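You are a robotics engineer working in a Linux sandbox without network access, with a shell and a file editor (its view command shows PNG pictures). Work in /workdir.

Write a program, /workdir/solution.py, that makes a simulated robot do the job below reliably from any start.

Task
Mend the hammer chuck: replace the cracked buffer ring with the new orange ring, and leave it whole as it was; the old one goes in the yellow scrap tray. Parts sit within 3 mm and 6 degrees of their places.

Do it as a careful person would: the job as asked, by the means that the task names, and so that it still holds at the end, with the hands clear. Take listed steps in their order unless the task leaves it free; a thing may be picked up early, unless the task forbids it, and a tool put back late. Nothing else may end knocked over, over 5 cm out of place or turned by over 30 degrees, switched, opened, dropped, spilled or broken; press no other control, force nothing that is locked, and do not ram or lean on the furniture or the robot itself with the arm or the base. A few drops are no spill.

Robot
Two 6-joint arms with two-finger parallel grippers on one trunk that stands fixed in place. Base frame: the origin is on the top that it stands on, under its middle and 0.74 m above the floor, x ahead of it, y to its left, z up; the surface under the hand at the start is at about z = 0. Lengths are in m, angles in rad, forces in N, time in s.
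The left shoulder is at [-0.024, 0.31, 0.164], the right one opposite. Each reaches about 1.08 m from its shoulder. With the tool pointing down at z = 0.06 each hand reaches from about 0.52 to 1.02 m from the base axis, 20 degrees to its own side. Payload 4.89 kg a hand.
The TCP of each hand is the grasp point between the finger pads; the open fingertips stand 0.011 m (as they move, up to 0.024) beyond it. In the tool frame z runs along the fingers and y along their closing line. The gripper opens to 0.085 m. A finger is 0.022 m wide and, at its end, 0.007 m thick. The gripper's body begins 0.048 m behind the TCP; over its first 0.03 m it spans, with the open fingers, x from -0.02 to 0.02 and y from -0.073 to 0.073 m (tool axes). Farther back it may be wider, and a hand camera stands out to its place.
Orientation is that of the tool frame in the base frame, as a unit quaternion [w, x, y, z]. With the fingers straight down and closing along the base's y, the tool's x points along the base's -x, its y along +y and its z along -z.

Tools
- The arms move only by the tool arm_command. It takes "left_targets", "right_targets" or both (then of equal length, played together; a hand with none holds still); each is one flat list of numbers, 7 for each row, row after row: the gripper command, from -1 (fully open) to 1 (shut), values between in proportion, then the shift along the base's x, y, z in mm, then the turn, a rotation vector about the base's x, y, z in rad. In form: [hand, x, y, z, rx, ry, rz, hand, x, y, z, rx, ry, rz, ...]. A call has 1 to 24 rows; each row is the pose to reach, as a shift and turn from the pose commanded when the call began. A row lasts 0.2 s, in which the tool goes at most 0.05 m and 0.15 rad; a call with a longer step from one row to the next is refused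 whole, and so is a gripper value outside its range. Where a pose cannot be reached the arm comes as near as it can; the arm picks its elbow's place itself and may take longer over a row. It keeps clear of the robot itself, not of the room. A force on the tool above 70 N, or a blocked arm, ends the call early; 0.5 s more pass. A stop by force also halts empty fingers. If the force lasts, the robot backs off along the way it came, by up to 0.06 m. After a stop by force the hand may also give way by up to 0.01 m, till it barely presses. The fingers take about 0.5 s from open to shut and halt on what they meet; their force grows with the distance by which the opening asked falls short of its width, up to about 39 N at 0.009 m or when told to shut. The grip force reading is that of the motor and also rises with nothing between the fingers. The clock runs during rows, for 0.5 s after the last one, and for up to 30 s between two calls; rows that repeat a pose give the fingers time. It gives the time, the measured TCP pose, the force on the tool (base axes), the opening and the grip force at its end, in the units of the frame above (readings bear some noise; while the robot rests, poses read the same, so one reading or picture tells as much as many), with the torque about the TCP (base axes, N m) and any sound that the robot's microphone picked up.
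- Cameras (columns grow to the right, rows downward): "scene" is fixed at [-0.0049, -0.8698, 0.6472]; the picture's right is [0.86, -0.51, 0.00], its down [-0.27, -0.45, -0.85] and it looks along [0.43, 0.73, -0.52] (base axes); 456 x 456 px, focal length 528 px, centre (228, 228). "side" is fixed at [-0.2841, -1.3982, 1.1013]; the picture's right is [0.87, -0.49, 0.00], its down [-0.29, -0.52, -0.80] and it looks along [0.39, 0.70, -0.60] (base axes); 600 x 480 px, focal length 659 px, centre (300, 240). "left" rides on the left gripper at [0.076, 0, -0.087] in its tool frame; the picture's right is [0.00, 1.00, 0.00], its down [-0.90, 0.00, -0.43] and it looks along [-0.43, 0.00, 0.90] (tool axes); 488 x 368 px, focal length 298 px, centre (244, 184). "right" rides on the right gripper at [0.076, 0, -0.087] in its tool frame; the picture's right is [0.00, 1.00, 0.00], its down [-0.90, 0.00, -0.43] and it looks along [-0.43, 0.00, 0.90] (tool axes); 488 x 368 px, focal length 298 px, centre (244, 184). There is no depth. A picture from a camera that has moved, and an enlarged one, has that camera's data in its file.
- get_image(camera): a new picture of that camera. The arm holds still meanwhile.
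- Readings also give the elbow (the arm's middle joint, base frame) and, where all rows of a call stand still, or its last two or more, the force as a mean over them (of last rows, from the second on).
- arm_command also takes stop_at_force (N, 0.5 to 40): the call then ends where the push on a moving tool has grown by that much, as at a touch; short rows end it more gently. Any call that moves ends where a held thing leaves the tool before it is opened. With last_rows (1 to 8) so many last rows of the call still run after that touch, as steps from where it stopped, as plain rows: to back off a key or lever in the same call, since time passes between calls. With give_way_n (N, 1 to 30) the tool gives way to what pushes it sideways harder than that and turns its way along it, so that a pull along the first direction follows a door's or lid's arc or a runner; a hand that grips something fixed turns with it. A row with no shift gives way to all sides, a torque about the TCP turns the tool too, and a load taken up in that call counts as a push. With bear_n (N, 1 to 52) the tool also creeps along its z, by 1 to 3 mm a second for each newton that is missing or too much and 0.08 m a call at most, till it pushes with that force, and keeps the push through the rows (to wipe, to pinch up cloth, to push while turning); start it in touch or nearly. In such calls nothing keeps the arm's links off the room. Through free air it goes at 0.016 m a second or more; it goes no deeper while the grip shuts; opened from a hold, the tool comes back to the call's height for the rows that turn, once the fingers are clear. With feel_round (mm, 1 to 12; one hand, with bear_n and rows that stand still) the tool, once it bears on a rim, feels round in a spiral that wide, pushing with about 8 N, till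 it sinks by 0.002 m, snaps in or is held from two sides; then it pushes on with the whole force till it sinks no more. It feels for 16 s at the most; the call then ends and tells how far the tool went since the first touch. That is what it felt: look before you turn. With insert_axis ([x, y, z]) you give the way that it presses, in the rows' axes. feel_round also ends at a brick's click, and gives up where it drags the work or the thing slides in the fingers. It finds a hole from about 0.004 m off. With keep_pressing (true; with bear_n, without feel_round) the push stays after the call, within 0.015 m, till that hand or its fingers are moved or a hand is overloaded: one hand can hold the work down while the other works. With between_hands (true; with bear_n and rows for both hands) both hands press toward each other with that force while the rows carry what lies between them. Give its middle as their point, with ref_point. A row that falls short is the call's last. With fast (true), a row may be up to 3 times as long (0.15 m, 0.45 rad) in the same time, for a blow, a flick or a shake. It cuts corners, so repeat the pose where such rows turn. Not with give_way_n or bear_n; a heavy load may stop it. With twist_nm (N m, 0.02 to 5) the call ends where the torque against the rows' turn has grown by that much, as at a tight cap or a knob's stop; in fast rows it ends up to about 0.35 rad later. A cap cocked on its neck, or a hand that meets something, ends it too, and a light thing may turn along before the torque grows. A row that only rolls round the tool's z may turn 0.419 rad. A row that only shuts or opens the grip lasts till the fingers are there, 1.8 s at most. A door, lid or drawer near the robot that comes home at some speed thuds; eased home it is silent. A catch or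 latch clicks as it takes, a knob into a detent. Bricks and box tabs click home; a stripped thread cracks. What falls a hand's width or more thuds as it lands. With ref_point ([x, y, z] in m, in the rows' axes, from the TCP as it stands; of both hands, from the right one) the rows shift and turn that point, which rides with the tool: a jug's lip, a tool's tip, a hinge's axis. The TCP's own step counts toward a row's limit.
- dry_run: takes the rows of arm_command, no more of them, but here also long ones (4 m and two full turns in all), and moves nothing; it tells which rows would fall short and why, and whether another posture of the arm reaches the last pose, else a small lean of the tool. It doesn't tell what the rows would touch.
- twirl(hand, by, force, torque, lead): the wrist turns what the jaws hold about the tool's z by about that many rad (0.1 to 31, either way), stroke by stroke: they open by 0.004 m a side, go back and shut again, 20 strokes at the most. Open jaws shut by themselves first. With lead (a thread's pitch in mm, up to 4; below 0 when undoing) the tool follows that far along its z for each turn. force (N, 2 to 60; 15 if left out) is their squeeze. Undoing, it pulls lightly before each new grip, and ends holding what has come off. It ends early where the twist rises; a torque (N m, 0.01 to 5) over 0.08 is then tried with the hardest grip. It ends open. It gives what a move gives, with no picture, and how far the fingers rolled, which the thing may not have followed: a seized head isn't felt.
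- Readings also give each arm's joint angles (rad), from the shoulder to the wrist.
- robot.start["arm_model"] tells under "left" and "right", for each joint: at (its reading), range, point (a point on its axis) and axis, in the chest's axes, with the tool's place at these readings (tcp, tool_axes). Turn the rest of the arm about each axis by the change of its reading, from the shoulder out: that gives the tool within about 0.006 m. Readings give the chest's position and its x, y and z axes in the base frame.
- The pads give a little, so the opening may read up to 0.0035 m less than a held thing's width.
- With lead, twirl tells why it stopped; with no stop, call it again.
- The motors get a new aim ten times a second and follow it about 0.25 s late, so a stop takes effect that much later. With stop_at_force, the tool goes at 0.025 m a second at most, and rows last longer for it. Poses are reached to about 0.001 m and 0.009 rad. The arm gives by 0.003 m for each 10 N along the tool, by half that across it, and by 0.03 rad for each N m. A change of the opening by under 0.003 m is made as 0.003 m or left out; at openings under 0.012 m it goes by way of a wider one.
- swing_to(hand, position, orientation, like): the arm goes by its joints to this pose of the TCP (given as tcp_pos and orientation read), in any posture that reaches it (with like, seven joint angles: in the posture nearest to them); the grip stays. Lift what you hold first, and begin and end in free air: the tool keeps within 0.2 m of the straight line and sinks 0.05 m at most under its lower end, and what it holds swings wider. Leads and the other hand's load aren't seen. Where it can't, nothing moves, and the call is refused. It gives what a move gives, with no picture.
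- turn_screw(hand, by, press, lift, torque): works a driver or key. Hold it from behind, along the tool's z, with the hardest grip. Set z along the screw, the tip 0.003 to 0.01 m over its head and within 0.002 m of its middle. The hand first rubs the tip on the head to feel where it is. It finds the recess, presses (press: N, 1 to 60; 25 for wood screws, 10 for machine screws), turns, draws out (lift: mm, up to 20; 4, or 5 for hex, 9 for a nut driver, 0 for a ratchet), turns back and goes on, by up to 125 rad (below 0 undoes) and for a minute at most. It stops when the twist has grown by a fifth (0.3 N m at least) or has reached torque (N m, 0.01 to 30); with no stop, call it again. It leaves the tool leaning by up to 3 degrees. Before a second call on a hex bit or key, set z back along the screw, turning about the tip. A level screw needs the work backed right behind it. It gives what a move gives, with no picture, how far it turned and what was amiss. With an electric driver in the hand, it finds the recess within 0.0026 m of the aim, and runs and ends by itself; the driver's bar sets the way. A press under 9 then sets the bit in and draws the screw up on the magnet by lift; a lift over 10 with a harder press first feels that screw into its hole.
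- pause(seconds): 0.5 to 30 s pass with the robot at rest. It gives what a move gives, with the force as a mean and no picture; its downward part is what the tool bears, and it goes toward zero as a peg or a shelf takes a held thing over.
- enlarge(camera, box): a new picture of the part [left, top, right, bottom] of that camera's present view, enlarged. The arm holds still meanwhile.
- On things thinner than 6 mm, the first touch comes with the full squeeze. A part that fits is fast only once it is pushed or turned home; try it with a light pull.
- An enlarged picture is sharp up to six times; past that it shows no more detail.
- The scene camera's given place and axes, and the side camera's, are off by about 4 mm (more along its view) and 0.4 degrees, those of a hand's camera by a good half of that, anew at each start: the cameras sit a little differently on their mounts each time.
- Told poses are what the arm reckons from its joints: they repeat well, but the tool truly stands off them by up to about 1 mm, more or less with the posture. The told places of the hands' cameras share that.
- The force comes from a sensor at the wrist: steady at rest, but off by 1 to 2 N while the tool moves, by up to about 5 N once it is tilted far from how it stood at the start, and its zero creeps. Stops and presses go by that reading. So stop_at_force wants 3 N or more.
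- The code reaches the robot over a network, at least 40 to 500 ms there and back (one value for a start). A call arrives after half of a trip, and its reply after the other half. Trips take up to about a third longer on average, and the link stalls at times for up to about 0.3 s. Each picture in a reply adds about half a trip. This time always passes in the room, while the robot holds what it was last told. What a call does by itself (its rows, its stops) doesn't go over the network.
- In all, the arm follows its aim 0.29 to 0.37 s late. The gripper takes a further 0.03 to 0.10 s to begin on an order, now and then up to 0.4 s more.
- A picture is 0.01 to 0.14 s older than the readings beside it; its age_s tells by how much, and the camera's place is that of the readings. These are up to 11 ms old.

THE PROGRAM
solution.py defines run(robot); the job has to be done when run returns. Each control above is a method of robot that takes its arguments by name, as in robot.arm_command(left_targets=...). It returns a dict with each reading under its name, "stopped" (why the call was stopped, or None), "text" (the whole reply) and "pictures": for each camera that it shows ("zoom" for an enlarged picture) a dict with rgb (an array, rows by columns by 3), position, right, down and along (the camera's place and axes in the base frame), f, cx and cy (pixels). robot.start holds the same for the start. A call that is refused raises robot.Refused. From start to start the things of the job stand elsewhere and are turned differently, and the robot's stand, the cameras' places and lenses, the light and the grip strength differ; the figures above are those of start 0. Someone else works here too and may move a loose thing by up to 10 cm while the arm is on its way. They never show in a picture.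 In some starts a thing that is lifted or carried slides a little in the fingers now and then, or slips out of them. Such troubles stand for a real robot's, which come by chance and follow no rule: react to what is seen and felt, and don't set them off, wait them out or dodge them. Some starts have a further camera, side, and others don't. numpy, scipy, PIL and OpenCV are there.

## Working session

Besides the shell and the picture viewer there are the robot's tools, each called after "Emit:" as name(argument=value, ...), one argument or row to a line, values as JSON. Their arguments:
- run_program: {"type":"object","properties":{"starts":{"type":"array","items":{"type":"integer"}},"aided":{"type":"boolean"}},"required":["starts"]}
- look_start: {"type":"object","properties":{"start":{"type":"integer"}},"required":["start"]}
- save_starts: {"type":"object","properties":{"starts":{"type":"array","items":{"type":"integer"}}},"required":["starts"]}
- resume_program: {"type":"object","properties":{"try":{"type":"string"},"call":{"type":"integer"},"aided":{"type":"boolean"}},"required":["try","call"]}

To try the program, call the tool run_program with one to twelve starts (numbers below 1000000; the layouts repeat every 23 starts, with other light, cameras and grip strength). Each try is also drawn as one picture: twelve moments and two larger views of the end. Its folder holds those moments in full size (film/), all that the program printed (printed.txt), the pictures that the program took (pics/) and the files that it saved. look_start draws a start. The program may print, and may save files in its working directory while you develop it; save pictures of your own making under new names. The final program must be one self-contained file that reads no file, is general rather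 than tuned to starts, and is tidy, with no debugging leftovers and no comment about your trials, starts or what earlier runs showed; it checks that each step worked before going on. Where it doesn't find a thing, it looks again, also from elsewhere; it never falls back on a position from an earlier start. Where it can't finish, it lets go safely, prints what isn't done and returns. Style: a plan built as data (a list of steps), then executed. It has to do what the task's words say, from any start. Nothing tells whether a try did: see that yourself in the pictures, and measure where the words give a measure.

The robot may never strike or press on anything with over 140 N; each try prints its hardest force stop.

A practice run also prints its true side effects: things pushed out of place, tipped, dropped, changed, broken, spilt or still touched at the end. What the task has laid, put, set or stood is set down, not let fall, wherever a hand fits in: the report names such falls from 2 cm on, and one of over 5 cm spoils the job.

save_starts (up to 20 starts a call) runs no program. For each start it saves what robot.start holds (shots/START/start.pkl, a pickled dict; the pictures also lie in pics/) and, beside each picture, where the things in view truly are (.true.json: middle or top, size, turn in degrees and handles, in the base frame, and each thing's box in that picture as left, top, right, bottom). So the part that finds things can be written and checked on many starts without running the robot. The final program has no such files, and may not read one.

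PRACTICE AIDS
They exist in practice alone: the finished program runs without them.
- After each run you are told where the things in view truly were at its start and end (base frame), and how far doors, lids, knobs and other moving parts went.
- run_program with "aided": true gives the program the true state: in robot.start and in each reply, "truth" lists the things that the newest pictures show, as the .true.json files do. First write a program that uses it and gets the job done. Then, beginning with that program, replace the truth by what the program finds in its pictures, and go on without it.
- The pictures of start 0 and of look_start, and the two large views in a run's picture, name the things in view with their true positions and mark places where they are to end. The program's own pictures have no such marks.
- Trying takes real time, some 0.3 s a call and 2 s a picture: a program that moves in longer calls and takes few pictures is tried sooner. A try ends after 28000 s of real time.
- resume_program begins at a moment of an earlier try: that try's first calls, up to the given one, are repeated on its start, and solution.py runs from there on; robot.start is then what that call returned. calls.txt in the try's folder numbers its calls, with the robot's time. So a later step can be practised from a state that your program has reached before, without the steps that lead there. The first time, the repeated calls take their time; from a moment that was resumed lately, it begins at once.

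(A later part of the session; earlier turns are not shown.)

```bash
cd /workdir && sed -n 880,1200p solution.py
```

```text
        self.record("barrel", self.settled("barrel", chuck))
        seen = self.sight_on_spindle(name, zoom, chuck.frame)
        if not seen or seen.shape < 0.45 or seen.colour < 0.4 or part.drab and seen.score < 0.47:
            return False
        frame = shifted(seen.frame, self.where["barrel"][:3, 3] - chuck.frame[:3, 3])
        if abs(frame[2, 3] - self.where["barrel"][2, 3] - part.seat) < 0.003 and frame[2, 2] > 0.995:
            self.stack.append(name)
            frame = shifted(self.where["barrel"], UP * part.seat)
        self.record(name, frame)
        return True

    def measure(self, name):
        """Measure a thing from where the hand is; tells whether it is in view."""
        picture = self.picture()
        self.unsure.add(name)
        if name in MOVED and self.on_spindle(name):
            return self.spot_on_spindle(name, picture)
        return self.spot(name, picture, self.where[name]) or self.spot_anywhere(name, picture)

    def go_over(self, name, height):
        """Bring a hand's camera over a thing: that of the arm at work, unless the other gets much nearer."""
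        point = self.middle(name)
        station = np.minimum(point, [BACK, np.inf, np.inf])
        views = {arm: arm.over(pose(station, attitude(arm.posture(pose(station, DOWN))[0])), height)
                 for arm in self.by_turn()}
        for arm in sorted(views, key=lambda arm: np.linalg.norm((views[arm][:3, 3] - point)[:2]) // 0.04):
            self.take_over(arm)
            if arm.can_go(views[arm]):
                return arm.travel(views[arm])
        raise Trouble(f"neither hand can get over the {name}")

    def lookouts(self):
        """Bring the hand camera to one place after another from which it overlooks the bench."""
        for x, y, yaw in LOOKOUTS:
            frame = self.arm.over(pose([x, y, 0], attitude(yaw)), SURVEY_HEIGHT)
            if self.arm.reaches(frame) and self.arm.can_go(frame):
                self.arm.travel(frame)
                yield self.picture()

    def overviews(self):
        """Pictures from every camera, and from one place after another."""
        yield from map(self.picture, self.fixed_cameras)
        for arm in self.by_turn():
            self.take_over(arm)
            yield from self.lookouts()

    def search(self, name):
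        """Look for a thing everywhere, and make sure of it from above."""
        for picture in self.overviews():
            for frame in self.candidates(name, picture):
                self.record(name, frame)
                with suppress(Trouble):
                    self.go_over(name, SURVEY_HEIGHT)
                    if self.measure(name):
                        return
                self.misses.append((name, frame))
        self.unsure.add(name)
        self.misses = []
        raise Missing(f"the {name} is nowhere to be seen")

    def locate(self, name):
        """Measure a thing. If it is not in view, look at the spindle, round it, and then everywhere."""
        if self.measure(name):
            return
        for _ in range(2 if name in MOVED else 0):
            if "barrel" in self.unsure:
                self.locate("barrel")
            self.go_over("barrel", TRAVEL_HEIGHT)
            picture = self.picture()
            if self.spot_on_spindle(name, picture) or self.spot_anywhere(name, picture):
                return
            if "barrel" not in self.unsure:
                break
        self.search(name)

    def calibrate(self, name):
        """Find how the hand camera sits on its mount, from views of one thing from all round."""
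        arm, model, views = self.arm, self.model(name), []
        heading = arm.posture(arm.tool)[0]
        for offset, beyond in ((0, 0), (-1.1, 0.05), (-2.3, 0), (1.1, 0.05), (2.3, 0)):
            frame = arm.over(pose(self.middle(name) + turn(UP * (heading + offset)) @ [beyond, 0, 0],
                                  attitude(heading + offset)))
            if arm.reaches(frame) and clearance([frame], arm.opening, self.posts()) > 0.01 and arm.can_go(frame):
                arm.travel(frame)
                views.append(self.sight(name, self.picture(), self.where[name]))
        views = [view for view in views if view]
        if len(views) < 2:
            raise Trouble(f"the {name} could not be seen from several sides")
        seen = [place(np.linalg.inv(view.eye) @ view.frame, model.middle) for view in views]

        def misses(x):
            mount = pose(x[:3], turn(x[3:6]))
            return [point - place(np.linalg.inv(view.eye @ mount), x[6:]) for view, point in zip(views, seen)]

        def weighted(x):
            sideways = [(miss - 0.8 * ray * (miss @ ray)) / 0.0003 for miss, ray in zip(misses(x), map(unit, seen))]
            return np.r_[np.ravel(sideways), x[:3] / 0.003, x[3:6] / 0.005, (x[8] - self.middle(name)[2]) / 0.0007]

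        solution = least_squares(weighted, np.r_[np.zeros(6), self.middle(name)], loss="soft_l1", x_scale=1e-3).x
        if np.abs(weighted(solution)[:-7]).max() > 5:
            raise Trouble(f"the {name} moved while it was measured")
        arm.mount = pose(solution[:3], turn(solution[3:6]))

    def look_in_hand(self):
        """Measure how the part sits between the fingers, which may have squashed it to an oval."""
        if self.fingers_empty():
            raise Slipped("the fingers are empty")
        picture, tool = self.picture(), self.arm.tool
        model, part = self.model(self.held), PARTS[self.held]
        expected = tool @ self.hold
        narrowed = min(self.arm.width / (2 * part.radius), 1) if part.grip else 1
        oval = np.eye(3) + (narrowed - 1) * np.outer(self.hold[1, :3], self.hold[1, :3])
        for leans, reach in (((0, -0.15, 0.15, -0.35, 0.35), 0.012), (np.arange(-8, 9) * 0.2, 0.024)):
            rotations = [turn(lean * tool[:3, 1]) @ expected[:3, :3] @ oval for lean in leans]
            frames = [model.centred(place(expected, model.middle), rotation) for rotation in rotations]
            zoom = self.close_up(picture, model, expected, reach)
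            shifts = lattice((0.012, 0, reach), 0.001) @ tool[:3, :3].T
            guesses = [best for frame in frames for best in zoom.scan(model, [frame], shifts)]
            guesses.append(expected @ pose(0, oval))
            seen = max((zoom.fit(model, guess, [tool[:3, 1]]) for guess in guesses), key=lambda fit: fit.score)
            if seen.shape > 0.5 and seen.colour > 0.35:
                hold = np.linalg.inv(tool) @ seen.frame @ pose(0, np.linalg.inv(oval))
                if place(hold, model.edges)[:, 2].min() < FINGER_REACH + 0.004:
                    self.hold = hold
                    return
        raise Trouble("it is not seen between the fingers")

    # ------------------------------------------------------------ choosing how to stand

    def upright_lean(self):
        """The lean of the tool at which the held part stands upright."""
        return wrap(np.pi - np.arctan2(self.hold[0, 2], self.hold[2, 2]))

    def grips(self, name):
        """Tool poses that grip a part, each with a cost."""
        part, frame = PARTS[name], self.where[name]
        axis, floor = frame[:3, 2], self.floor_under(frame[:3, 3])[2]
        slant, towards = np.arccos(np.clip(axis[2], -1, 1)), np.arctan2(axis[1], axis[0])
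        pads = place(frame, UP * (part.depth - PAD)) if slant < 0.45 else self.middle(name)
        if self.on_spindle(name):
            stances = [(towards + yaw, 0) for yaw in YAWS]
        elif slant < 0.45:
            stances = [(towards + yaw, lean) for yaw in YAWS for lean in (0, -0.15, 0.15, -0.3, 0.3, 0.5)]
        elif slant > 3:
            stances = [(yaw, lean) for yaw in YAWS for lean in (0, *LEAN_RANGE)]
        else:
            stances = [(yaw, lean) for yaw in (towards, towards + np.pi) for lean in LEANS]

        def cost(yaw, lean):
            along_x, _, along_z = axis @ attitude(yaw, lean)
            upright = wrap(np.pi - np.arctan2(along_x, along_z))
            return (3 * (lean != 0) + 4 * abs(lean) + 20 * np.sin(slant) * abs(np.sin(yaw - towards))
                    + toppling(part, upright - np.clip(upright, *LEAN_RANGE)))

        return [(off_the_floor(pose(pads - PAD * attitude(*stance)[:, 2], attitude(*stance)), floor), cost(*stance))
                for stance in stances]

    def lowered(self, name, point, rotation):
        """The tool pose, turned like this, at which the held part rests on a point."""
        hold = self.hold if self.held else pose(UP * PARTS[name].depth, DOWN)
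        frame = self.model(name).lying(point, rotation @ hold[:3, :3])
        return off_the_floor(frame @ np.linalg.inv(hold), point[2])

    def settings(self, name, point, slack):
        """Tool poses that set the held part on the bench as upright as can be, or worse by some slack."""
        upright = self.upright_lean()
        costs = {lean: toppling(PARTS[name], wrap(upright - lean)) + 4 * abs(lean)
                 for lean in ([upright] if abs(upright) < 0.35 else LEANS)}
        return [(self.lowered(name, point, attitude(yaw, lean)), cost) for lean, cost in costs.items()
                if cost <= min(costs.values()) + slack for yaw in self.unturned + YAWS]

    def deliveries(self, name, goal, arm):
        """Tool poses that bring a part onto its seat on the spindle, or onto the tray's floor."""
        if goal == "spindle":
            seat = self.where["barrel"][:3, 3] + UP * (PARTS[name].seat + PARTS[name].depth)
            return [(pose(seat, attitude(yaw)), 0) for yaw in self.unturned + YAWS]
        tray = self.where["tray"]
        lengthwise = np.arctan2(tray[1, 0], tray[0, 0])
        across = unit(np.cross(tray[:3, 3] - arm.shoulder, UP))
        return [(self.lowered(name, self.floor_under(place(tray, np.array([along, 0, 0]))),
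                              attitude(lengthwise + side, tilt=tilt * across)), 10 * abs(tilt) + 250 * abs(along))
                for side in (-np.pi / 2, np.pi / 2) for tilt in np.arange(-6, 7) * 0.06 for along in (0, -0.012, 0.012)]

    def failures(self, tool):
        """How often this step went wrong at about this tool pose."""
        return sum(np.allclose(tool[:3, :3], other[:3, :3], atol=0.3)
                   and np.allclose(tool[:2, 3], other[:2, 3], atol=0.025) for other in self.failed)

    def ways(self, arm, name, options, into=None):
        """For the options that an arm can take, the best first: a cost, where to look from, and the way down."""
        onto_spindle = into == "barrel" or into is None and self.held is None and self.on_spindle(name)
        known = np.vstack([self.posts(name, into, *(self.stack if onto_spindle else ())),
                           *(other.housing() for other in self.arms if other is not arm)])
        strangers = self.bench.strangers(self.posts())
        opening = 2 * PARTS[name].radius + 0.014
        handiest = self.unturned if self.held else yaw_and_tilt(arm.tool)[0]
        ways = []
        for low, cost in options:
            above = at_height(low, TRAVEL_HEIGHT if onto_spindle else low[2, 3] + 0.05)
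            if not (arm.reaches(low) and arm.reaches(above)):
                continue
            hover, yaw = arm.over(low), yaw_and_tilt(low)[0]
            ahead = -hover[:3, 0] * (LOOK_AHEAD if self.held else 0)
            wanted = pose(at_height(low, TRAVEL_HEIGHT)[:3, 3] + ahead, hover[:3, :3])
            view = arm.over(wanted)
            gap = clearance([low, above, (above + hover) / 2, hover, view], opening, known)
            if gap > 0.001 - self.leeway and arm.reaches(hover) and arm.reaches(view):
                near = strangers[np.linalg.norm(strangers[:, :2] - low[:2, 3], axis=1) < 0.3]
                cost += (200 * max(0, 0.025 - gap) + 60 * np.clip(0.02 - clearance([low], opening, near), 0, 0.05)
                         + 60 * max(0, -clearance([low], opening, BACKDROP))
                         + 50 * np.linalg.norm(view - wanted) + 4 * self.failures(low)
                         + 0.25 * abs(wrap(yaw - arm.posture(low)[0])) + 0.5 * abs(wrap(yaw - handiest)))
                ways.append((cost, view, [hover, above, low]))
        return sorted(ways, key=lambda way: way[0])

    def choose(self, name, options, into=None):
        """Where to look from and the way down, for the best option that the arm at work can take; else None."""
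        for _, view, way in self.ways(self.arm, name, options, into)[:25]:
            if self.arm.can_go(view, way):
                self.stance = way[-1]
                return view, way
        return None

    def balks(self, arm, name):
        """How often an arm found no way to where a thing is now."""
        return sum(other is arm and np.linalg.norm(point - self.middle(name)) < 0.03 for other, point in self.balked)

    def approach(self, target, name, options, into=None):
        """Go over the target and measure it, again and again till it stays put. Gives the way down."""
        for _ in range(5):
            choice = self.choose(name, options(), into)
            if not choice:
                self.balked.append((self.arm, self.middle(target)))
                raise Trouble(f"the {self.arm.side} hand finds no way to the {target}")
            view, way = choice
            self.arm.travel(view)
            before = self.where[target]
            if not self.measure(target):
                self.misses.append((target, before))
                raise Trouble(f"the {target} is not where it was")
            shift = self.where[target][:3, 3] - before[:3, 3]
            turned = np.abs(self.where[target][:3, :3] - before[:3, :3]).max()
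            if np.linalg.norm(shift) < 0.006 and turned < 0.06:
                if self.arm.mount is not None or self.held:
                    return [shifted(way[0], shift * [1, 1, 0])] + [shifted(frame, shift) for frame in way[1:]]
                awkward = self.on_spindle(target) or self.in_tray(self.middle(target)) or self.middle(target)[0] > BACK
                self.calibrate("barrel" if awkward else target)
        raise Trouble(f"the {target} could not be measured at rest")

    def free_spots(self, name, arms):
        """Bare places near the chuck, with room for the part and the fingers, that these arms reach."""
        room = self.bench.room(self.posts(name)) - PARTS[name].radius
        distance = np.linalg.norm(self.bench.points - self.where["barrel"][:3, 3], axis=-1)
        usable = (room > 0.012) & (distance > 0.105)
        cost = (distance - 5 * np.minimum(room, 0.045))[usable]
        for point in self.bench.points[usable][np.argsort(cost)]:
            heights = [point + [x, y, z] for x, y in ((0.012, 0), (-0.012, 0), (0, -0.012)) for z in (0.02, 0.15)]
            if all(arm.reaches(pose(p, attitude(arm.posture(pose(p, DOWN))[0]))) for arm in arms for p in heights):
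                yield point

    # ------------------------------------------------------------ handling

    def by_turn(self):
        return sorted((arm for arm in self.arms if not arm.folded), key=lambda arm: arm is not self.arm)

    def take_over(self, arm):
        """Let this arm work; the other one keeps out of its way."""
        for other in self.arms:
            if other is not arm and other not in self.parked:
                other.park()
        self.arm, self.parked = arm, [other for other in self.arms if other is not arm]

    def bringers(self, name, goal):
        """The arms that can take a part to its goal; of two, not the one that has balked there more often."""
        if goal == "bench":
            return self.by_turn()
        into = "barrel" if goal == "spindle" else goal
        balks = {arm: self.balks(arm, into) for arm in self.by_turn()
                 if self.ways(arm, name, self.deliveries(name, goal, arm), into)}
        if not balks:
            self.unsure.add(into)
            raise self.cornered(f"neither hand can get to the {goal}")
        return [arm for arm in balks if balks[arm] == min(balks.values())]

    def cornered(self, message):
        """Allow a tighter way next time; gives the trouble to raise."""
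        self.obstacles, self.leeway = [], min(self.leeway + 0.003, 0.012)
        return Trouble(message)

    def pick(self, name, firmly):
        """Grip a part and lift it. A soft one is squashed only once it is clear, and only if firmly."""
        arm, part = self.arm, PARTS[name]
        arm.jaws(2 * part.radius + 0.014)
        _, above, low = self.approach(name, name, lambda: self.grips(name))
        on_spindle, before = self.on_spindle(name), self.middle(name)
        if not on_spindle:
            self.reach_down(above, 0.005)
            if not self.measure(name) or np.linalg.norm(self.middle(name) - before) > 0.005:
                raise Trouble("it is no longer under the hand")
            low = shifted(low, (self.middle(name) - before) * [1, 1, 0])
        arm.glide(at_height(low, above[2, 3]))
        self.reach_down(low, 0.003)
        share = 1 if not on_spindle else 0.2 if len(self.failed) > 1 else 0   # an oval ring binds on the spindle
        self.grip(name, part.grip - share * part.snug)
        if on_spindle:
            self.draw_off(low)
        arm.rise()
        carrying = 0 if firmly else part.grip - part.snug
        if carrying < arm.opening:
            arm.jaws(carrying)
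        self.look_in_hand()

    def grip(self, name, opening):
        arm, part = self.arm, PARTS[name]
        unloaded = arm.force
        arm.jaws(opening)
        if not -0.005 - part.snug < arm.width - 2 * part.radius < 0.005:
            arm.jaws(2 * part.radius + 0.014)
            raise Trouble("the fingers did not close on it")
        uneven = (arm.force - unloaded) @ arm.tool[:3, 1]
        if part.snug and self.on_spindle(name) and abs(uneven) > 1:   # a light grip needs both fingers to bear
```

```bash
cd /workdir && sed -n 1200,1454p solution.py; sed -n 1,75p solution.py
```

```text
        if part.snug and self.on_spindle(name) and abs(uneven) > 1:   # a light grip needs both fingers to bear
            arm.glide(shifted(arm.tool, arm.tool[:3, 1] * np.clip(uneven / RUBBER_STIFFNESS, -0.002, 0.002)))
        self.held, self.hold = name, np.linalg.inv(arm.tool) @ self.where[name]
        self.unturned = yaw_and_tilt(arm.tool)[0] - self.turned[name]
        self.stack = [other for other in self.stack if other != name]
        self.snapped.discard(name)

    def pulls_clear(self, force):
        """Pull the held part up off the spindle. If it sticks or the chuck comes along, go back down."""
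        arm, low = self.arm, self.arm.tool
        if not arm.feel(at_height(low, TRAVEL_HEIGHT), force) and arm.force[2] > -7:
            return True
        arm.feel(low, 20)
        return False

    def draw_off(self, low):
        """Take the held part off the spindle, gripping again a little higher if it does not come."""
        name, part, opening = self.held, PARTS[self.held], self.arm.opening
        for higher in (0.002, 0.004, None):
            if self.pulls_clear(part.push):
                return
            self.held = None
            self.arm.jaws(2 * part.radius + 0.014)
            if higher:
                self.arm.glide(shifted(low, UP * higher))
                self.grip(name, opening)
        raise Trouble("it sticks on the spindle")

    def reach_down(self, goal, step):
        """Lower the open hand; where the fingers meet something, they keep away for the rest of the step."""
        arm = self.arm
        if arm.feel(goal, 7, step) and arm.tool[2, 3] > goal[2, 3] + 0.003:
            tips = place(arm.tool, np.array([[0, side * (arm.opening / 2 + 0.007), FINGER_REACH] for side in (-1, 1)]))
            self.obstacles += [(x, y, 0.001, z) for x, y, z in tips if z < 0.05]
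            raise Bumped("the fingers met something on the way down")

    def at_spindle(self):
        """Whether the fingers are down round the spindle, where they may have closed on the chuck itself."""
        x, y, z = self.arm.tool[:3, 3] - self.where["barrel"][:3, 3]
        return np.hypot(x, y) < 0.04 and z < PARTS["barrel"].height + FINGER_REACH + 0.003

    def fingers_empty(self):
        return self.arm.width < PARTS[self.held].radius

    def check_hold(self):
        """See that the part sits well enough in the fingers to be threaded on."""
        self.look_in_hand()
        if abs(self.upright_lean()) > 0.12 or self.hold[2, 3] > PARTS[self.held].depth + 0.005:
            raise Trouble("it sits badly in the fingers")

    def let_go(self, wider=0.012):
        """Open the fingers and lift them clear."""
        name, self.held = self.held, None
        self.where[name] = self.arm.tool @ self.hold
        self.turned[name] = yaw_and_tilt(self.arm.tool)[0] - self.unturned
        self.arm.jaws(2 * PARTS[name].radius + wider)
        self.arm.rise()

    def lower(self, way, floor):
        """Go down a way till the held part rests, and let it go there."""
        arm, (hover, above, low) = self.arm, way
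        arm.glide(hover)
        if not arm.feel(above, 8, 0.005):
            arm.feel(off_the_floor(shifted(low, -UP * 0.008), floor - 0.002), 4, 0.002)
        if arm.tool[2, 3] > low[2, 3] + 0.018:
            self.obstacles.append((*low[:2, 3], 0.01, 0.001))
            raise Trouble("something lies where it was to be set down")
        self.let_go(0.012 if floor == 0 else 0.008)

    def set_aside(self, arms):
        """Put the held part on a bare place that these arms reach; look round for more if there is none."""
        name = self.held
        for slack in (4, 4, np.inf):
            tried = []
            for point in self.free_spots(name, arms):
                if len(tried) < 10 and all(np.linalg.norm(point - other) > 0.03 for other in tried):
                    tried.append(point)
                    choice = self.choose(name, self.settings(name, point, slack))
                    if choice:
                        view, way = choice
                        self.arm.travel(view)
                        if self.bench.confirm(self.picture(), point, PARTS[name].radius + 0.01):
                            return self.lower(way, 0)
            list(self.lookouts())
        raise Trouble("there is no free place on the bench")

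    def discard(self):
        name = self.held
        way = self.approach("tray", name, lambda: self.deliveries(name, "tray", self.arm), "tray")
        self.unsure.add("tray")
        self.lower(way, TRAY_FLOOR)

    def slide_on(self):
        """Thread the held part onto the spindle and press it onto its seat."""
        arm, name, part = self.arm, self.held, PARTS[self.held]
        self.check_hold()
        low = self.approach("barrel", name, lambda: self.deliveries(name, "spindle", arm), "barrel")[-1]
        self.check_hold()
        rotation = attitude(yaw_and_tilt(low)[0], self.upright_lean() * (abs(self.upright_lean()) > 0.03))
        tip = self.where["barrel"][:3, 3] + UP * PARTS["barrel"].height
        poised = pose(tip + UP * 0.008 - rotation @ self.hold[:3, 3], rotation)
        if not arm.reaches(poised):
            raise Trouble("it sits badly in the fingers")
        for goal in (at_height(poised, TRAVEL_HEIGHT), poised, poised):
            arm.glide(goal)
        if part.snug:
            with suppress(Slipped):   # the tip pushes it deeper into the fingers, which then let it round out
                arm.feel(shifted(poised, -UP * 0.019), 12, 0.002)
            arm.jaws(part.grip)
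        if part.grip:
            self.work_over(tip)
            arm.jaws(0)
        if arm.width < 2 * part.radius - 0.005:
            self.let_go()
        else:
            self.press_down(tip)

    def work_over(self, tip):
        """Coax a lightly held part over the spindle's tip, till its middle is past. Off to the side
        it tips towards its overhang; off along the closing line it stays behind, level."""
        arm, middle = self.arm, self.model(self.held).middle
        nudges, before = [0.001, -0.002, 0.003], self.hold[2, 3]
        for _ in range(9):
            self.look_in_hand()
            part = arm.tool @ self.hold
            to_go = place(part, middle)[2] - tip[2] + 0.0055
            slant = np.linalg.norm(part[:2, 2])
            if to_go < 0.0015 and slant < 0.075:
                return
            if slant > 0.4 or self.hold[2, 3] < 0.01:
                break
            if slant > 0.06:
                aside = -unit(part[:3, 2] * [1, 1, 0]) * min(0.012 * slant, 0.002)
            elif before - self.hold[2, 3] > 0.0025 and nudges:
                aside = nudges.pop(0) * arm.tool[:3, 1]
            else:
                aside = np.zeros(3)
            step = np.clip(to_go, 0.002, 0.004 if aside.any() else 0.006 + max(0, part[2, 3] - tip[2]))
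            before = self.hold[2, 3]
            arm.follow([shifted(arm.tool, aside - UP * down) for down in np.linspace(0, step, 8)], stop_at_force=6)
        raise Trouble("it does not go over the tip of the spindle")

    def press_down(self, tip):
        """Push the held part down the spindle and let it go; a hard one that stays on top is taken back."""
        arm, name, part = self.arm, self.held, PARTS[self.held]
        arm.heard_snap = False
        seated = self.where["barrel"][2, 3] + part.seat + max(self.hold[2, 3], FINGER_REACH)
        beyond = seated - 0.006 - 0.0005 * part.push
        touched = arm.feel(at_height(arm.tool, beyond), part.push, 0.002)
        if arm.tool[2, 3] > seated + 0.006 and not part.grip:
            arm.follow([arm.tool] * 2, bear_n=10, feel_round=3)
            touched = arm.feel(at_height(arm.tool, beyond), part.push, 0.002)
            on_top = place(arm.tool @ self.hold, self.model(name).middle)[2] > tip[2] - 0.008
            if on_top and self.pulls_clear(10):
                raise Trouble("it does not slide onto the spindle")
        if not touched:
            raise Trouble("the spindle was not under it")
        self.let_go()
        if arm.heard_snap:
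            self.snapped.add(name)

    def carry(self, name, goal):
        """Take a part one leg nearer to its goal: by way of the bench if one hand cannot do it all."""
        grips = self.grips(name)
        takers = {arm: ways[0][0] for arm in self.by_turn() if (ways := self.ways(arm, name, grips))}
        if not takers:
            raise self.cornered("neither hand can get to it")
        bringers = self.bringers(name, goal)
        arm = min(takers, key=lambda arm: takers[arm] + 4 * (arm is not self.arm) + 20 * (arm not in bringers)
                  + 30 * self.balks(arm, name))
        self.take_over(arm)
        self.pick(name, firmly=goal != "spindle" or arm not in bringers)
        if arm not in bringers:
            self.set_aside([arm, bringers[0]])
        elif goal == "tray":
            self.discard()
        elif goal == "bench":
            self.set_aside([arm])
        else:
            self.slide_on()

    def empty_hand(self):
        """Lift the hand clear, and set down what it may still be holding after a mishap."""
        arm = self.arm
        if self.held and self.at_spindle() and (arm.width < SPINDLE_WIDTH + 0.004 or not self.pulls_clear(8)):
            self.let_go()
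        arm.rise()
        if self.held:
            arm.jaws(0)
            if self.fingers_empty():
                return self.let_go()
            with suppress(Trouble):
                self.look_in_hand()
            self.set_aside([arm])

    def bring(self, name, goal):
        """Do one step of the plan, and see that it is done."""
        self.obstacles, self.failed, self.balked, self.misses, self.leeway = [], [], [], [], 0.0
        attempts = 0
        while attempts < ATTEMPTS:
            attempts += 1
            try:
                if attempts > 1:
                    self.empty_hand()
                    for thing in sorted(self.unsure & {"barrel", "tray"}) + [name]:
                        self.locate(thing)
                    if self.has_arrived(name, goal):
                        return
                self.carry(name, goal)
            except Trouble as trouble:
                print(f"{name}: {trouble}")
                self.failed.append(self.stance)
                attempts += trouble.weight
        raise Trouble(f"the {name} could not be brought to the {goal}")

    def survey(self):
        """Find the chuck, the new ring and the tray, and map the bench round them."""
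        for name in ("barrel", "orange ring", "tray"):
            any(self.spot_anywhere(name, self.picture(camera)) for camera in self.fixed_cameras)
        if "barrel" not in self.where:
            self.search("barrel")

        def reached(arm):
            needs = (("barrel", TRAVEL_HEIGHT, 3), ("orange ring", 0.02, 1), ("tray", 0.03, 1))
            return sum(weight * arm.reaches(pose(self.where[name][:3, 3] + UP * height, DOWN))
                       for name, height, weight in needs if name in self.where)

        self.take_over(max(self.arms, key=reached))
        for picture in islice(self.lookouts(), 3):
            for name in {"orange ring", "tray"} - self.where.keys():
                self.spot_anywhere(name, picture)
        for name in {"orange ring", "tray"} - self.where.keys():
            self.search(name)

    def finish(self):
        """Set down whatever is still held, and take the hand clear."""
        for _ in range(3):
            try:
                self.empty_hand()
                return self.arm.rise(SURVEY_HEIGHT)
            except Trouble as trouble:
                print(f"The hand could not be taken clear: {trouble}")


def run(robot):
    job, steps = Job(robot), list(PLAN)
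    try:
        job.survey()
        while steps:
            job.bring(*steps[0])
            steps.pop(0)
        print("The chuck is mended and the cracked ring lies in the scrap tray.")
    except (Trouble, robot.Refused) as trouble:
        print(f"Stopped: {trouble}. Not done:", ", ".join(f"{name} to the {goal}" for name, goal in steps))
    job.finish()
"""Mend the hammer chuck: swap its cracked buffer ring for the new orange one.

The chuck is a stack on an upright spindle: buffer ring, stop ring, grip sleeve, dust cap.
PLAN lists where each part has to go. Every step measures the part in the hand camera,
carries it, and looks again to see that it arrived; a part that was lost is searched for.
Lengths are in metres, but for the profiles of the parts; poses are 4 x 4 matrices.
"""
from contextlib import suppress
from dataclasses import dataclass
from functools import lru_cache
from itertools import islice

import cv2
import numpy as np
from scipy.optimize import least_squares, minimize
from scipy.spatial.transform import Rotation

PLAN = [
    ("dust cap", "bench"),
    ("grip sleeve", "bench"),
    ("stop ring", "bench"),
    ("cracked ring", "tray"),
    ("orange ring", "spindle"),
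    ("stop ring", "spindle"),
    ("grip sleeve", "spindle"),
    ("dust cap", "spindle"),
]
MOVED = {name for name, _ in PLAN}


# ---------------------------------------------------------------- the things of the job

@dataclass(frozen=True)
class Part:
    profile: tuple           # outline (radius, height) in mm, anticlockwise from the foot
    colour: tuple = None     # (middle, spread) of log(R/G), log(B/G), log(G), against the bench
    seat: float = 0.0        # height of its foot in the assembled chuck
    depth: float = 0.0       # height of the TCP over its foot when it is gripped
    grip: float = 0.0        # opening at which a soft part is held and stays round
    snug: float = 0.0        # how much narrower it is carried, where that grip is too light to trust
    push: float = 0.0        # force with which it is pressed onto its seat, or pulled off
    snaps: bool = False      # a push fit, which is heard to go home
    two_faced: bool = False  # may go on either way up
    drab: bool = False       # has the colour of shadows and clutter, so its edges must fit the better
    core: tuple = (0, 0)     # half sides in mm of the rectangle round which the profile runs

    @property
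    def radius(self):
        return max(r for r, _ in self.profile) / 1000

    @property
    def height(self):
        return max(z for _, z in self.profile) / 1000


RUBBER_RING = dict(
    profile=((16.6, 0), (22.4, 0), (24, 1.8), (24, 12.2), (22.4, 14), (16.6, 14), (15.5, 12.6), (15.5, 1.4)),
    seat=0.062, grip=0.0468, snug=0.0044, push=8, two_faced=True)
PARTS = {
    "barrel": Part(
        profile=((0, 0), (32, 0), (32, 46), (29, 50), (24, 50), (24, 61), (23, 62), (15, 62), (15, 126.5),
                 (13.5, 128), (10, 128), (9, 127), (9, 90), (0, 90))),
    "cracked ring": Part(colour=((0.22, -0.18, -0.75), (0.17, 0.17, 0.9)), depth=0.0195, **RUBBER_RING),
    "orange ring": Part(colour=((0.68, -0.44, -0.65), (0.36, 0.4, 1.2)), depth=0.0235, **RUBBER_RING),
    "stop ring": Part(
        profile=((16.3, 0), (23, 0), (23.5, 0.5), (23.5, 8.5), (23, 9), (16.3, 9), (15.5, 8.1), (15.5, 0.9)),
        colour=((0.24, -0.57, -0.4), (0.17, 0.33, 1.2)), seat=0.076, depth=0.023, push=8, two_faced=True),
    "grip sleeve": Part(
        profile=((25, 0), (29, 0), (29, 42.4), (25, 50), (16.4, 50), (15.4, 48.6), (15.4, 27.5), (25, 27.5)),
        colour=((-0.02, 0.03, -0.95), (0.13, 0.14, 0.75)), seat=0.058, depth=0.035, push=12, drab=True),
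    "dust cap": Part(
        profile=((15.5, 0), (22, 0), (22, 14), (20, 21), (16, 24), (10, 24), (9, 23), (9, 20), (15.5, 20)),
        colour=((0, 0.03, -1.4), (0.14, 0.15, 0.85)), seat=0.108, depth=0.0245, grip=0.0415,
        push=28, snaps=True, drab=True),
    "tray": Part(
```

```bash
cd /workdir && cat > sheet_hand.py <<'E'
import sys, glob, json, numpy as np
from PIL import Image, ImageDraw
run, lo, hi = sys.argv[1], float(sys.argv[2]), float(sys.argv[3])
fs = sorted(f for f in glob.glob(f'runs/{run}/pics/*.png') if f.endswith(('right.png','left.png')))
print(len(fs), open(fs[5][:-4]+'.json').read()[:400])
fs = fs[int(lo*len(fs)):int(hi*len(fs))]
W,H=183,138
cols=8
sheet=Image.new('RGB',(cols*W,((len(fs)+cols-1)//cols)*H))
for i,f in enumerate(fs):
    im=Image.open(f).convert('RGB').resize((W,H))
    ImageDraw.Draw(im).text((2,2),f.split('/')[-1][:-4],fill=(0,255,0))
    sheet.paste(im,((i%cols)*W,(i//cols)*H))
sheet.save('sheet_hand.png')
print(len(fs))
E
python3 sheet_hand.py 068_start99 0.3 0.75
```

```text
67 {"position": [0.1421, -0.1754, 0.2775], "right": [0.0021, 1.0, -0.0023], "down": [0.9007, -0.0008, 0.4344], "along": [0.4344, -0.003, -0.9007], "f": 298.2, "cx": 244.0, "cy": 184.0, "age_s": 0.031}
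30
```

View /workdir/sheet_hand.png

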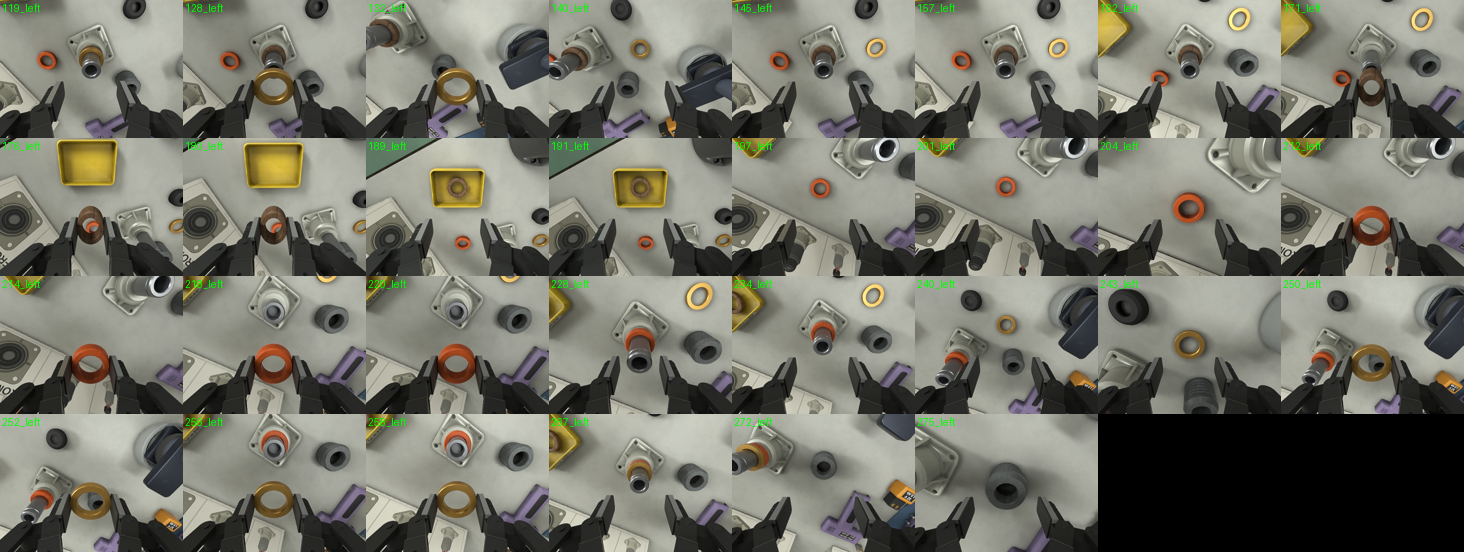

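```bash
cd /workdir && cat > sheet_orange.py <<'E'
import sys, glob, numpy as np
from PIL import Image, ImageDraw
W,H=146,110
runs=sys.argv[1:]
cols=10
sheet=Image.new('RGB',(cols*W,len(runs)*H))
for r,run in enumerate(runs):
    fs = sorted(f for f in glob.glob(f'runs/{run}/pics/*.png') if f.endswith(('right.png','left.png')))
    def held(f):
        a=np.asarray(Image.open(f).convert('RGB')).astype(float)[170:310,190:300]+3
        o=(np.log(a[...,0]/a[...,1])>0.5)&(a[...,0]>60)
        return o.sum()>2500
    idx=[i for i,f in enumerate(fs) if held(f)]
    show=sorted({j for i in idx for j in (i,i+1) if j<len(fs)}|{idx[-1]+2})
    if len(show)>cols: show=show[:4]+show[-6:]
    for c,i in enumerate(show):
        im=Image.open(fs[i]).convert('RGB').resize((W,H))
        ImageDraw.Draw(im).text((2,2),run[9:]+' '+fs[i].split('/')[-1][:3],fill=(0,255,0))
        sheet.paste(im,(c*W,r*H))
sheet.save('sheet_orange.png')
E
python3 sheet_orange.py 067_start86 067_start88 067_start90 068_start98 068_start103 068_start105 068_start106
```

```text
(no output)
```

View /workdir/sheet_orange.png

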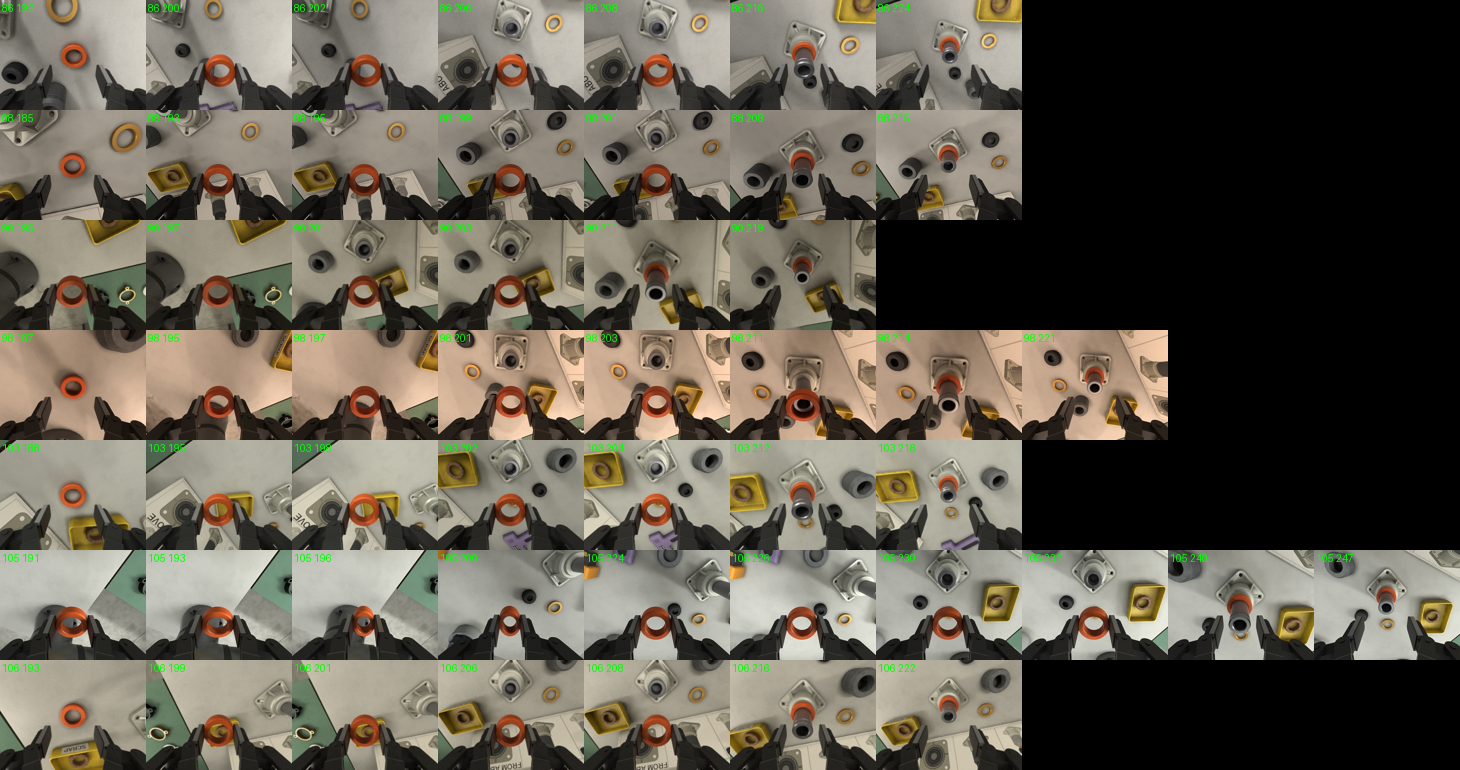

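```bash
cd /workdir && cat exp6.py | head -80; cat build.sh; cat src/z_debug.py | head -70; ls runs | tail -70 | tr '\n' ' '
```

```text
import pickle, glob, json
from PIL import Image
def run(robot):
    spy=_Spy(robot); now=robot.start
    spy.start=pickle.load(open('/workdir/shots/1036/start.pkl','rb'))
    job=Job(spy)
    job.stack=['barrel','orange ring']; job.record('barrel',pose([.204,-.335,0]))
    for a in job.arms: a.reading=now
    job.arm=job.arms[1]; job.parked=[job.arms[0]]; job.arm.opening=job.arm.width
    for f in glob.glob('/workdir/runs/064_start1036/pics/0[012]*_left.png'):
        j=json.load(open(f[:-4]+'.json')); j['rgb']=np.array(Image.open(f).convert('RGB')); job.bench.note(Picture(j))
    job.record('dust cap',pose([.106,-.256,0])); job.record('grip sleeve',pose([.277,-.218,0])); job.record('cracked ring',pose([.467,-.37,0.004]))
    job.record('tray',pose([.472,-.37,0],turn(UP*np.pi/2)))
    try:
        job.arm.mount=pose([.0022,.0018,-.0023],turn([-.0008,.0017,-.001])); job.record('stop ring',pose([.192,-.335,0.17])); job.locate('stop ring')
        job.bring('stop ring','spindle')
    except Trouble as t: print('STOP',t)
    job.finish(); print(job.robot.n,job.robot.clock)
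#!/bin/bash
cd /workdir; cat src/a_vision.py src/b_arm.py src/c_job.py > clean.py
if [ "$1" = final ]; then cp clean.py solution.py; else cat clean.py src/z_debug.py > solution.py; fi
python3 -c "import ast;ast.parse(open('/workdir/solution.py').read())"; wc -l solution.py


# ======== development harness (not part of the final program)
import time as _time, traceback as _tb, pickle as _pk
_LOG=open('log.txt','w'); _PICS=[]; _T={}
_TN={'barrel':'hammer nose barrel','dust cap':'black dust cap','grip sleeve':'grey grip sleeve','stop ring':'bronze stop ring','cracked ring':'cracked buffer ring','orange ring':'orange ring','tray':'yellow scrap tray'}
def _log(*a): _LOG.write(' '.join(str(x) for x in a)+'\n'); _LOG.flush()
def _f(v,k=1000): return '('+' '.join('%.1f'%(k*x) for x in v)+')'
class _Spy:
    def __init__(s,r): s._r=r; s.start=r.start; s.Refused=r.Refused; s.n=0; s.clock=0
    def __getattr__(s,n):
        f=getattr(s._r,n)
        def g(**k):
            r=f(**k); s.n+=1; s.clock=r.get('clock',s.clock)
            for t in r.get('truth',[]): _T[t['name']]=t
            if n=='arm_command':
                h='left' if 'left_targets' in k else 'right'; heard=[l for l in r['text'].split('\n') if l.startswith('heard') or 'felt' in l or 'short' in l]
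                _log('   #%d t%.0f'%(s.n,s.clock),h[0],_f(r[h+'_tcp_pos']),'F',r[h+'_force'],'w%.1f gf%.1f'%(1000*r[h+'_grip_width'],r[h+'_grip_force']),{a:b for a,b in k.items() if 'targ' not in a} or '',(r['stopped'] or '')[:90],heard or '')
            if n=='dry_run' and 'short' in r['text']: _log('   dry',r['text'][:200].replace('\n',' '))
            if n in('get_image','enlarge'): _log('   #%d'%s.n,n,k.get('camera'))
            return r
        return g
def _wrap(cls,name,show):
    f=getattr(cls,name)
    def g(self,*a,**k):
        t=_time.process_time()
        try: r=f(self,*a,**k)
        except Trouble as e:
            _log(name,[x for x in a if isinstance(x,str)],'TROUBLE',e); raise
        _log(name,[x for x in a if isinstance(x,str)],show(self,a,r),'%.1fs'%(_time.process_time()-t)); return r
    setattr(cls,name,g)
def _err(job,n):
    t=_T.get(_TN[n])
    if n not in job.where: return 'unknown'
    m=place(job.where[n],model_of((n,)).middle)
    return _f(m)+' az%.2f'%job.where[n][2,2]+(' ERR'+_f(m-t['centre'])+' tilt%s'%t['tilt'] if t and 'centre' in t else '')
_wrap(Picture,'fit',lambda s,a,r:'%s shape %.2f col %.2f az%.3f'%(_f(r.frame[:3,3]),r.shape,r.colour,r.frame[2,2]))
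for _n in('spot','spot_on_spindle','search'): _wrap(Job,_n,lambda s,a,r:'%s %s %s'%(r,_err(s,a[0]),len(s.stack)))
_wrap(Job,'look_in_hand',lambda s,a,r:'%s hold %s lean %.1f w%.1f'%(s.held,_f(s.hold[:3,3]),np.degrees(s.upright_lean()),1000*s.arm.width)+(' ERR'+_f(s.arm.tool[:3,:3].T@(place(s.arm.tool@s.hold,s.model(s.held).middle)-_T[_TN[s.held]]['centre']))+' tilt%s'%_T[_TN[s.held]]['tilt'] if _TN[s.held] in _T else ''))
_wrap(Job,'calibrate',lambda s,a,r:_f(s.arm.mount[:3,3])+_f(Rotation.from_matrix(s.arm.mount[:3,:3]).as_rotvec()))
_wrap(Job,'choose',lambda s,a,r:r and '%s yaw %.2f tilt %s'%(_f(r[1][2][:3,3]),yaw_and_tilt(r[1][2])[0],_f(yaw_and_tilt(r[1][2])[1],57.3)))
_wrap(Bench,'confirm',lambda s,a,r:r)
for _n in('bring','pick','work_over','take_over','slide_on','discard','set_aside'): _wrap(Job,_n,lambda s,a,r:(r,s.arm.side))
_fin=Job.finish
def _finish(s):
    _fin(s); cv2.imwrite('bench.png',255*s.bench.bare[::-1,::-1])
Job.finish=_finish
_run=run
def run(robot):
    spy=_Spy(robot)
    for t in robot.start.get('truth',[]): _T[t['name']]=t
    try: _run(spy)
    except Exception:
        _log(_tb.format_exc()); print(_tb.format_exc()[-700:])
    print('calls',spy.n,'clock',spy.clock,'cpu %.0f'%_time.process_time())
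048_start76 048_start77 048_start78 048_start79 048_start80 048_start81 048_start82 048_start83 048_start84 050_start82 051_start82 052_start74 053_start24 053_start26 053_start28 053_start29 053_start30 053_start31 053_start33 053_start36 056_start30 057_start29 058_start2301 058_start24 058_start47 059_start2301 059_start24 059_start47 063_start1006 063_start1008 063_start1039 063_start1054 063_start2304 063_start26 064_start1002 064_start1003 064_start1004 064_start1005 064_start1007 064_start1009 064_start1010 064_start1020 064_start1036 064_start1039 065_start1036 066_start1036 067_start85 067_start86 067_start87 067_start88 067_start89 067_start90 067_start91 067_start92 067_start93 067_start94 067_start95 067_start96 068_start100 068_start101 068_start102 068_start103 068_start104 068_start105 068_start106 068_start107 068_start108 068_start97 068_start98 068_start99 
```

```bash
cd /workdir && sed -n 555,700p solution.py; grep -n -E "^[A-Z_]+ = " solution.py
```

```text
        """Poses from start to goal, round the shoulder and without winding the wrist up."""
        def polar(frame):
            x, y, _ = frame[:3, 3] - self.shoulder
            heading, (yaw, tilt) = self.posture(frame)[0], yaw_and_tilt(frame)
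            return np.array([np.arctan2(y, x), np.hypot(x, y), frame[2, 3], heading + wrap(yaw - heading), *tilt])

        first, last = polar(start), polar(goal)
        change = last - first
        length = np.linalg.norm(change[:3] * [max(first[1], last[1]), 1, 1])
        count = int(max(length / step, (abs(change[3]) + np.linalg.norm(change[4:])) / 0.12)) + 1
        return [pose([*(self.shoulder[:2] + radius * np.array([np.cos(bearing), np.sin(bearing)])), z],
                     attitude(yaw, tilt=tilt))
                for bearing, radius, z, yaw, *tilt in np.linspace(first, last, count + 1)[1:]]

    def route(self, goal):
        """Up, across at a safe height, and down to the goal."""
        height = max(goal[2, 3], TRAVEL_HEIGHT)
        corners = [self.tool, self.over(self.tool, max(self.tool[2, 3], height)), self.over(goal, height), goal]
        return [frame for ends in zip(corners, corners[1:]) for frame in self.arc(*ends, 0.03)]

    def rows(self, frames):
        start, hand = self.tool, np.clip(1 - 2 * self.opening / WIDE_OPEN, -1, 1)
        values, twist = [], np.zeros(3)
        for frame in frames:
            short = Rotation.from_matrix(frame[:3, :3] @ start[:3, :3].T).as_rotvec()
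            twist = min(short, short - 2 * np.pi * unit(short), key=lambda way: np.linalg.norm(way - twist))
            values += [hand, *(1000 * (frame[:3, 3] - start[:3, 3])), *twist]
        return {f"{self.side}_targets": [float(value) for value in values]}

    def can_go(self, goal, then=()):
        """Whether the robot itself finds the way to a goal, and the poses after it, within reach."""
        route = self.route(goal)
        frames = route[::-(len(route) // 16 + 1)][::-1] + list(then)
        try:
            return "fall short" not in self.robot.dry_run(**self.rows(frames))["text"]
        except self.robot.Refused:
            return False

    def follow(self, frames, **options):
        """Move through the poses; tells whether a touch ended the move."""
        for first in range(0, len(frames), 22):
            leg = frames[first:first + 22]
            try:
                self.reading = self.robot.arm_command(**self.rows(leg + leg[-1:]), **options)
            except self.robot.Refused as refusal:
                raise Trouble(f"the move was refused: {refusal}") from refusal
            self.heard_snap |= any(line.startswith("heard") and "snap" in line
                                   for line in self.reading["text"].splitlines())
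            reason = self.reading["stopped"]
            if reason and "left the tool" in reason:
                raise Slipped("it slipped out of the fingers")
            if reason and ("feel_round" in options or "stop_at_force" in options and "force" in reason):
                return True
            if reason:
                raise Trouble(reason)
        return False

    def glide(self, goal, step=0.015):
        self.follow(self.arc(self.tool, goal, step))

    def feel(self, goal, force, step=0.004):
        """Move slowly; tells whether a touch of this force came before the goal."""
        step = max(step, np.linalg.norm(goal[:3, 3] - self.tool[:3, 3]) / 20)
        return self.follow(self.arc(self.tool, goal, step), stop_at_force=force)

    def travel(self, goal):
        """Take the route to a goal. At the back of the bench the hand feels its way, and turns back from a touch."""
        route = self.route(goal)
        far = [index for index, frame in enumerate(route) if frame[0, 3] > BACK] or [len(route)]
        self.follow(route[:far[0]])
        entry = self.tool
        if self.follow(route[far[0]:far[-1] + 1], stop_at_force=10):
            self.glide(entry)
            raise Bumped("the hand met something on its way")
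        self.follow(route[far[-1] + 1:])
        if np.linalg.norm(self.tool[:3, 3] - goal[:3, 3]) > 0.01:
            raise Trouble(f"the {self.side} arm fell short")

    def rise(self, height=TRAVEL_HEIGHT):
        """Straight up for as far as the arm reaches, then upright to this height."""
        lifts = np.arange(height - self.tool[2, 3], 0, -0.01)
        lifted = [frame for frame in (shifted(self.tool, UP * lift) for lift in lifts) if self.reaches(frame)]
        for goal in lifted[:1] + [self.over(self.tool, max(height, self.tool[2, 3]))]:
            if not np.allclose(goal, self.tool, atol=0.005):
                self.glide(goal, 0.01)

    def jaws(self, opening):
        self.opening = opening
        with suppress(Slipped):   # a soft part that gives way can read as a lost one
            self.follow([self.tool] * 2)

    def parking(self):
        """The pose in which the arm is out of the other's way: turned aside, or else stretched up and back."""
        heading, radius, height = self.PARKS[self.side]
        if not self.headings[0] <= heading <= self.headings[1]:
            heading, radius, height = np.mean(self.headings), 0.23, 0.7
        bearing = heading + self.sign * np.arcsin(self.OFFSET / radius)
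        return at_height(pose(self.shoulder + turn(UP * bearing) @ [radius, 0, 0], attitude(bearing)), height)

    def park(self):
        if not self.folded:
            self.travel(self.parking())


# ---------------------------------------------------------------- the job

YAWS = np.arange(-np.pi, np.pi, np.pi / 12)
LEANS = np.r_[0, np.linspace(*LEAN_RANGE, 11)]
WORK_AREA = lattice((0.4, 0.6, 0), 0.004) + [0.28, -0.27, 0]
LOOKOUTS = ((0.36, -0.12, -1.2), (0.36, -0.3, 0), (0.36, -0.5, 0), (0.36, -0.1, 0.3), (0.36, -0.4, -1.6),
            (0.36, -0.3, 1.2), (0.15, 0, -1.8), (0.15, -0.15, 1.8))   # x, y and yaw of the hand
LEAFLETS = 0.55     # beyond this x they may stand, with drawings of the parts on them
BACKDROP = np.array([[LEAFLETS + 100, 0, 100, 1]])   # a post as wide as a wall, which the hand had better not enter
LOOK_AHEAD = 0.05   # a held part no longer hides what is under it once the hand is this far beyond
ATTEMPTS = 24       # at one step


class Job:
    def __init__(self, robot):
        self.robot = robot
        self.arms = [Arm(robot, side) for side in ("right", "left")]
        self.arm = self.arms[1]         # the one at work
        self.parked = []
        self.fixed_cameras = [name for name in ("scene", "side") if name in robot.start["pictures"]]
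        self.bench = Bench()
        self.stack = list(ASSEMBLED)    # what is known to be seated on the chuck, bottom first
        self.where = {}                 # pose of each thing's foot, as last known
        self.unsure = set()             # things that have to be looked for again
        self.misses = []                # (name, pose) where a thing was looked at closely, and was not
        self.snapped = set()            # push fits that were heard to go home
        self.obstacles = []             # posts where the fingers met something during this step
        self.stance = np.eye(4)         # the tool pose last chosen to grip or to deliver in
        self.failed = []                # those in which this step went wrong
        self.balked = []                # (arm, point) to which it found no way during this step
        self.leeway = 0.0               # how far the hand may brush past things, where nothing else will do
        self.held = None                # the part in the hand
        self.hold = None                # its pose in the tool's axes
        self.unturned = 0.0             # the hand's yaw at which it is turned as it was at first
        self.turned = dict.fromkeys(MOVED, 0.0)   # how far each part was turned when it was last let go

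    # ------------------------------------------------------------ where things are

    def model(self, name):
        return model_of(tuple(self.stack) if name == "barrel" else (name,))

    def middle(self, name):
18:PLAN = [
28:MOVED = {name for name, _ in PLAN}
56:RUBBER_RING = dict(
59:PARTS = {
79:ASSEMBLED = ("barrel", "cracked ring", "stop ring", "grip sleeve", "dust cap")
80:TRAY_FLOOR = 0.004
81:SPINDLE_WIDTH = 0.03
82:RUBBER_STIFFNESS = 1500   # N/m, of a ring that one finger pushes against the spindle
87:UP = np.array([0.0, 0.0, 1.0])
415:DOWN = np.diag([-1.0, 1.0, -1.0])   # fingers straight down, hand camera on the robot's side
416:TRAVEL_HEIGHT = 0.19                # the TCP and any held part clear the chuck
417:SURVEY_HEIGHT = 0.33
418:BACK = 0.5                          # beyond this x, the leaflets and the wall may be near
419:WIDE_OPEN = 0.085
420:FINGER_REACH = 0.0215               # from the TCP to the fingertips, at the width of a ring
421:PAD = 0.0165                        # from the TCP to where the pads meet a part
422:LEAN_RANGE = (-0.55, 0.85)          # about the closing line; beyond it the camera or the wrist meets things
661:YAWS = np.arange(-np.pi, np.pi, np.pi / 12)
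662:LEANS = np.r_[0, np.linspace(*LEAN_RANGE, 11)]
663:WORK_AREA = lattice((0.4, 0.6, 0), 0.004) + [0.28, -0.27, 0]
664:LOOKOUTS = ((0.36, -0.12, -1.2), (0.36, -0.3, 0), (0.36, -0.5, 0), (0.36, -0.1, 0.3), (0.36, -0.4, -1.6),
666:LEAFLETS = 0.55     # beyond this x they may stand, with drawings of the parts on them
667:BACKDROP = np.array([[LEAFLETS + 100, 0, 100, 1]])   # a post as wide as a wall, which the hand had better not enter
668:LOOK_AHEAD = 0.05   # a held part no longer hides what is under it once the hand is this far beyond
669:ATTEMPTS = 24       # at one step
```

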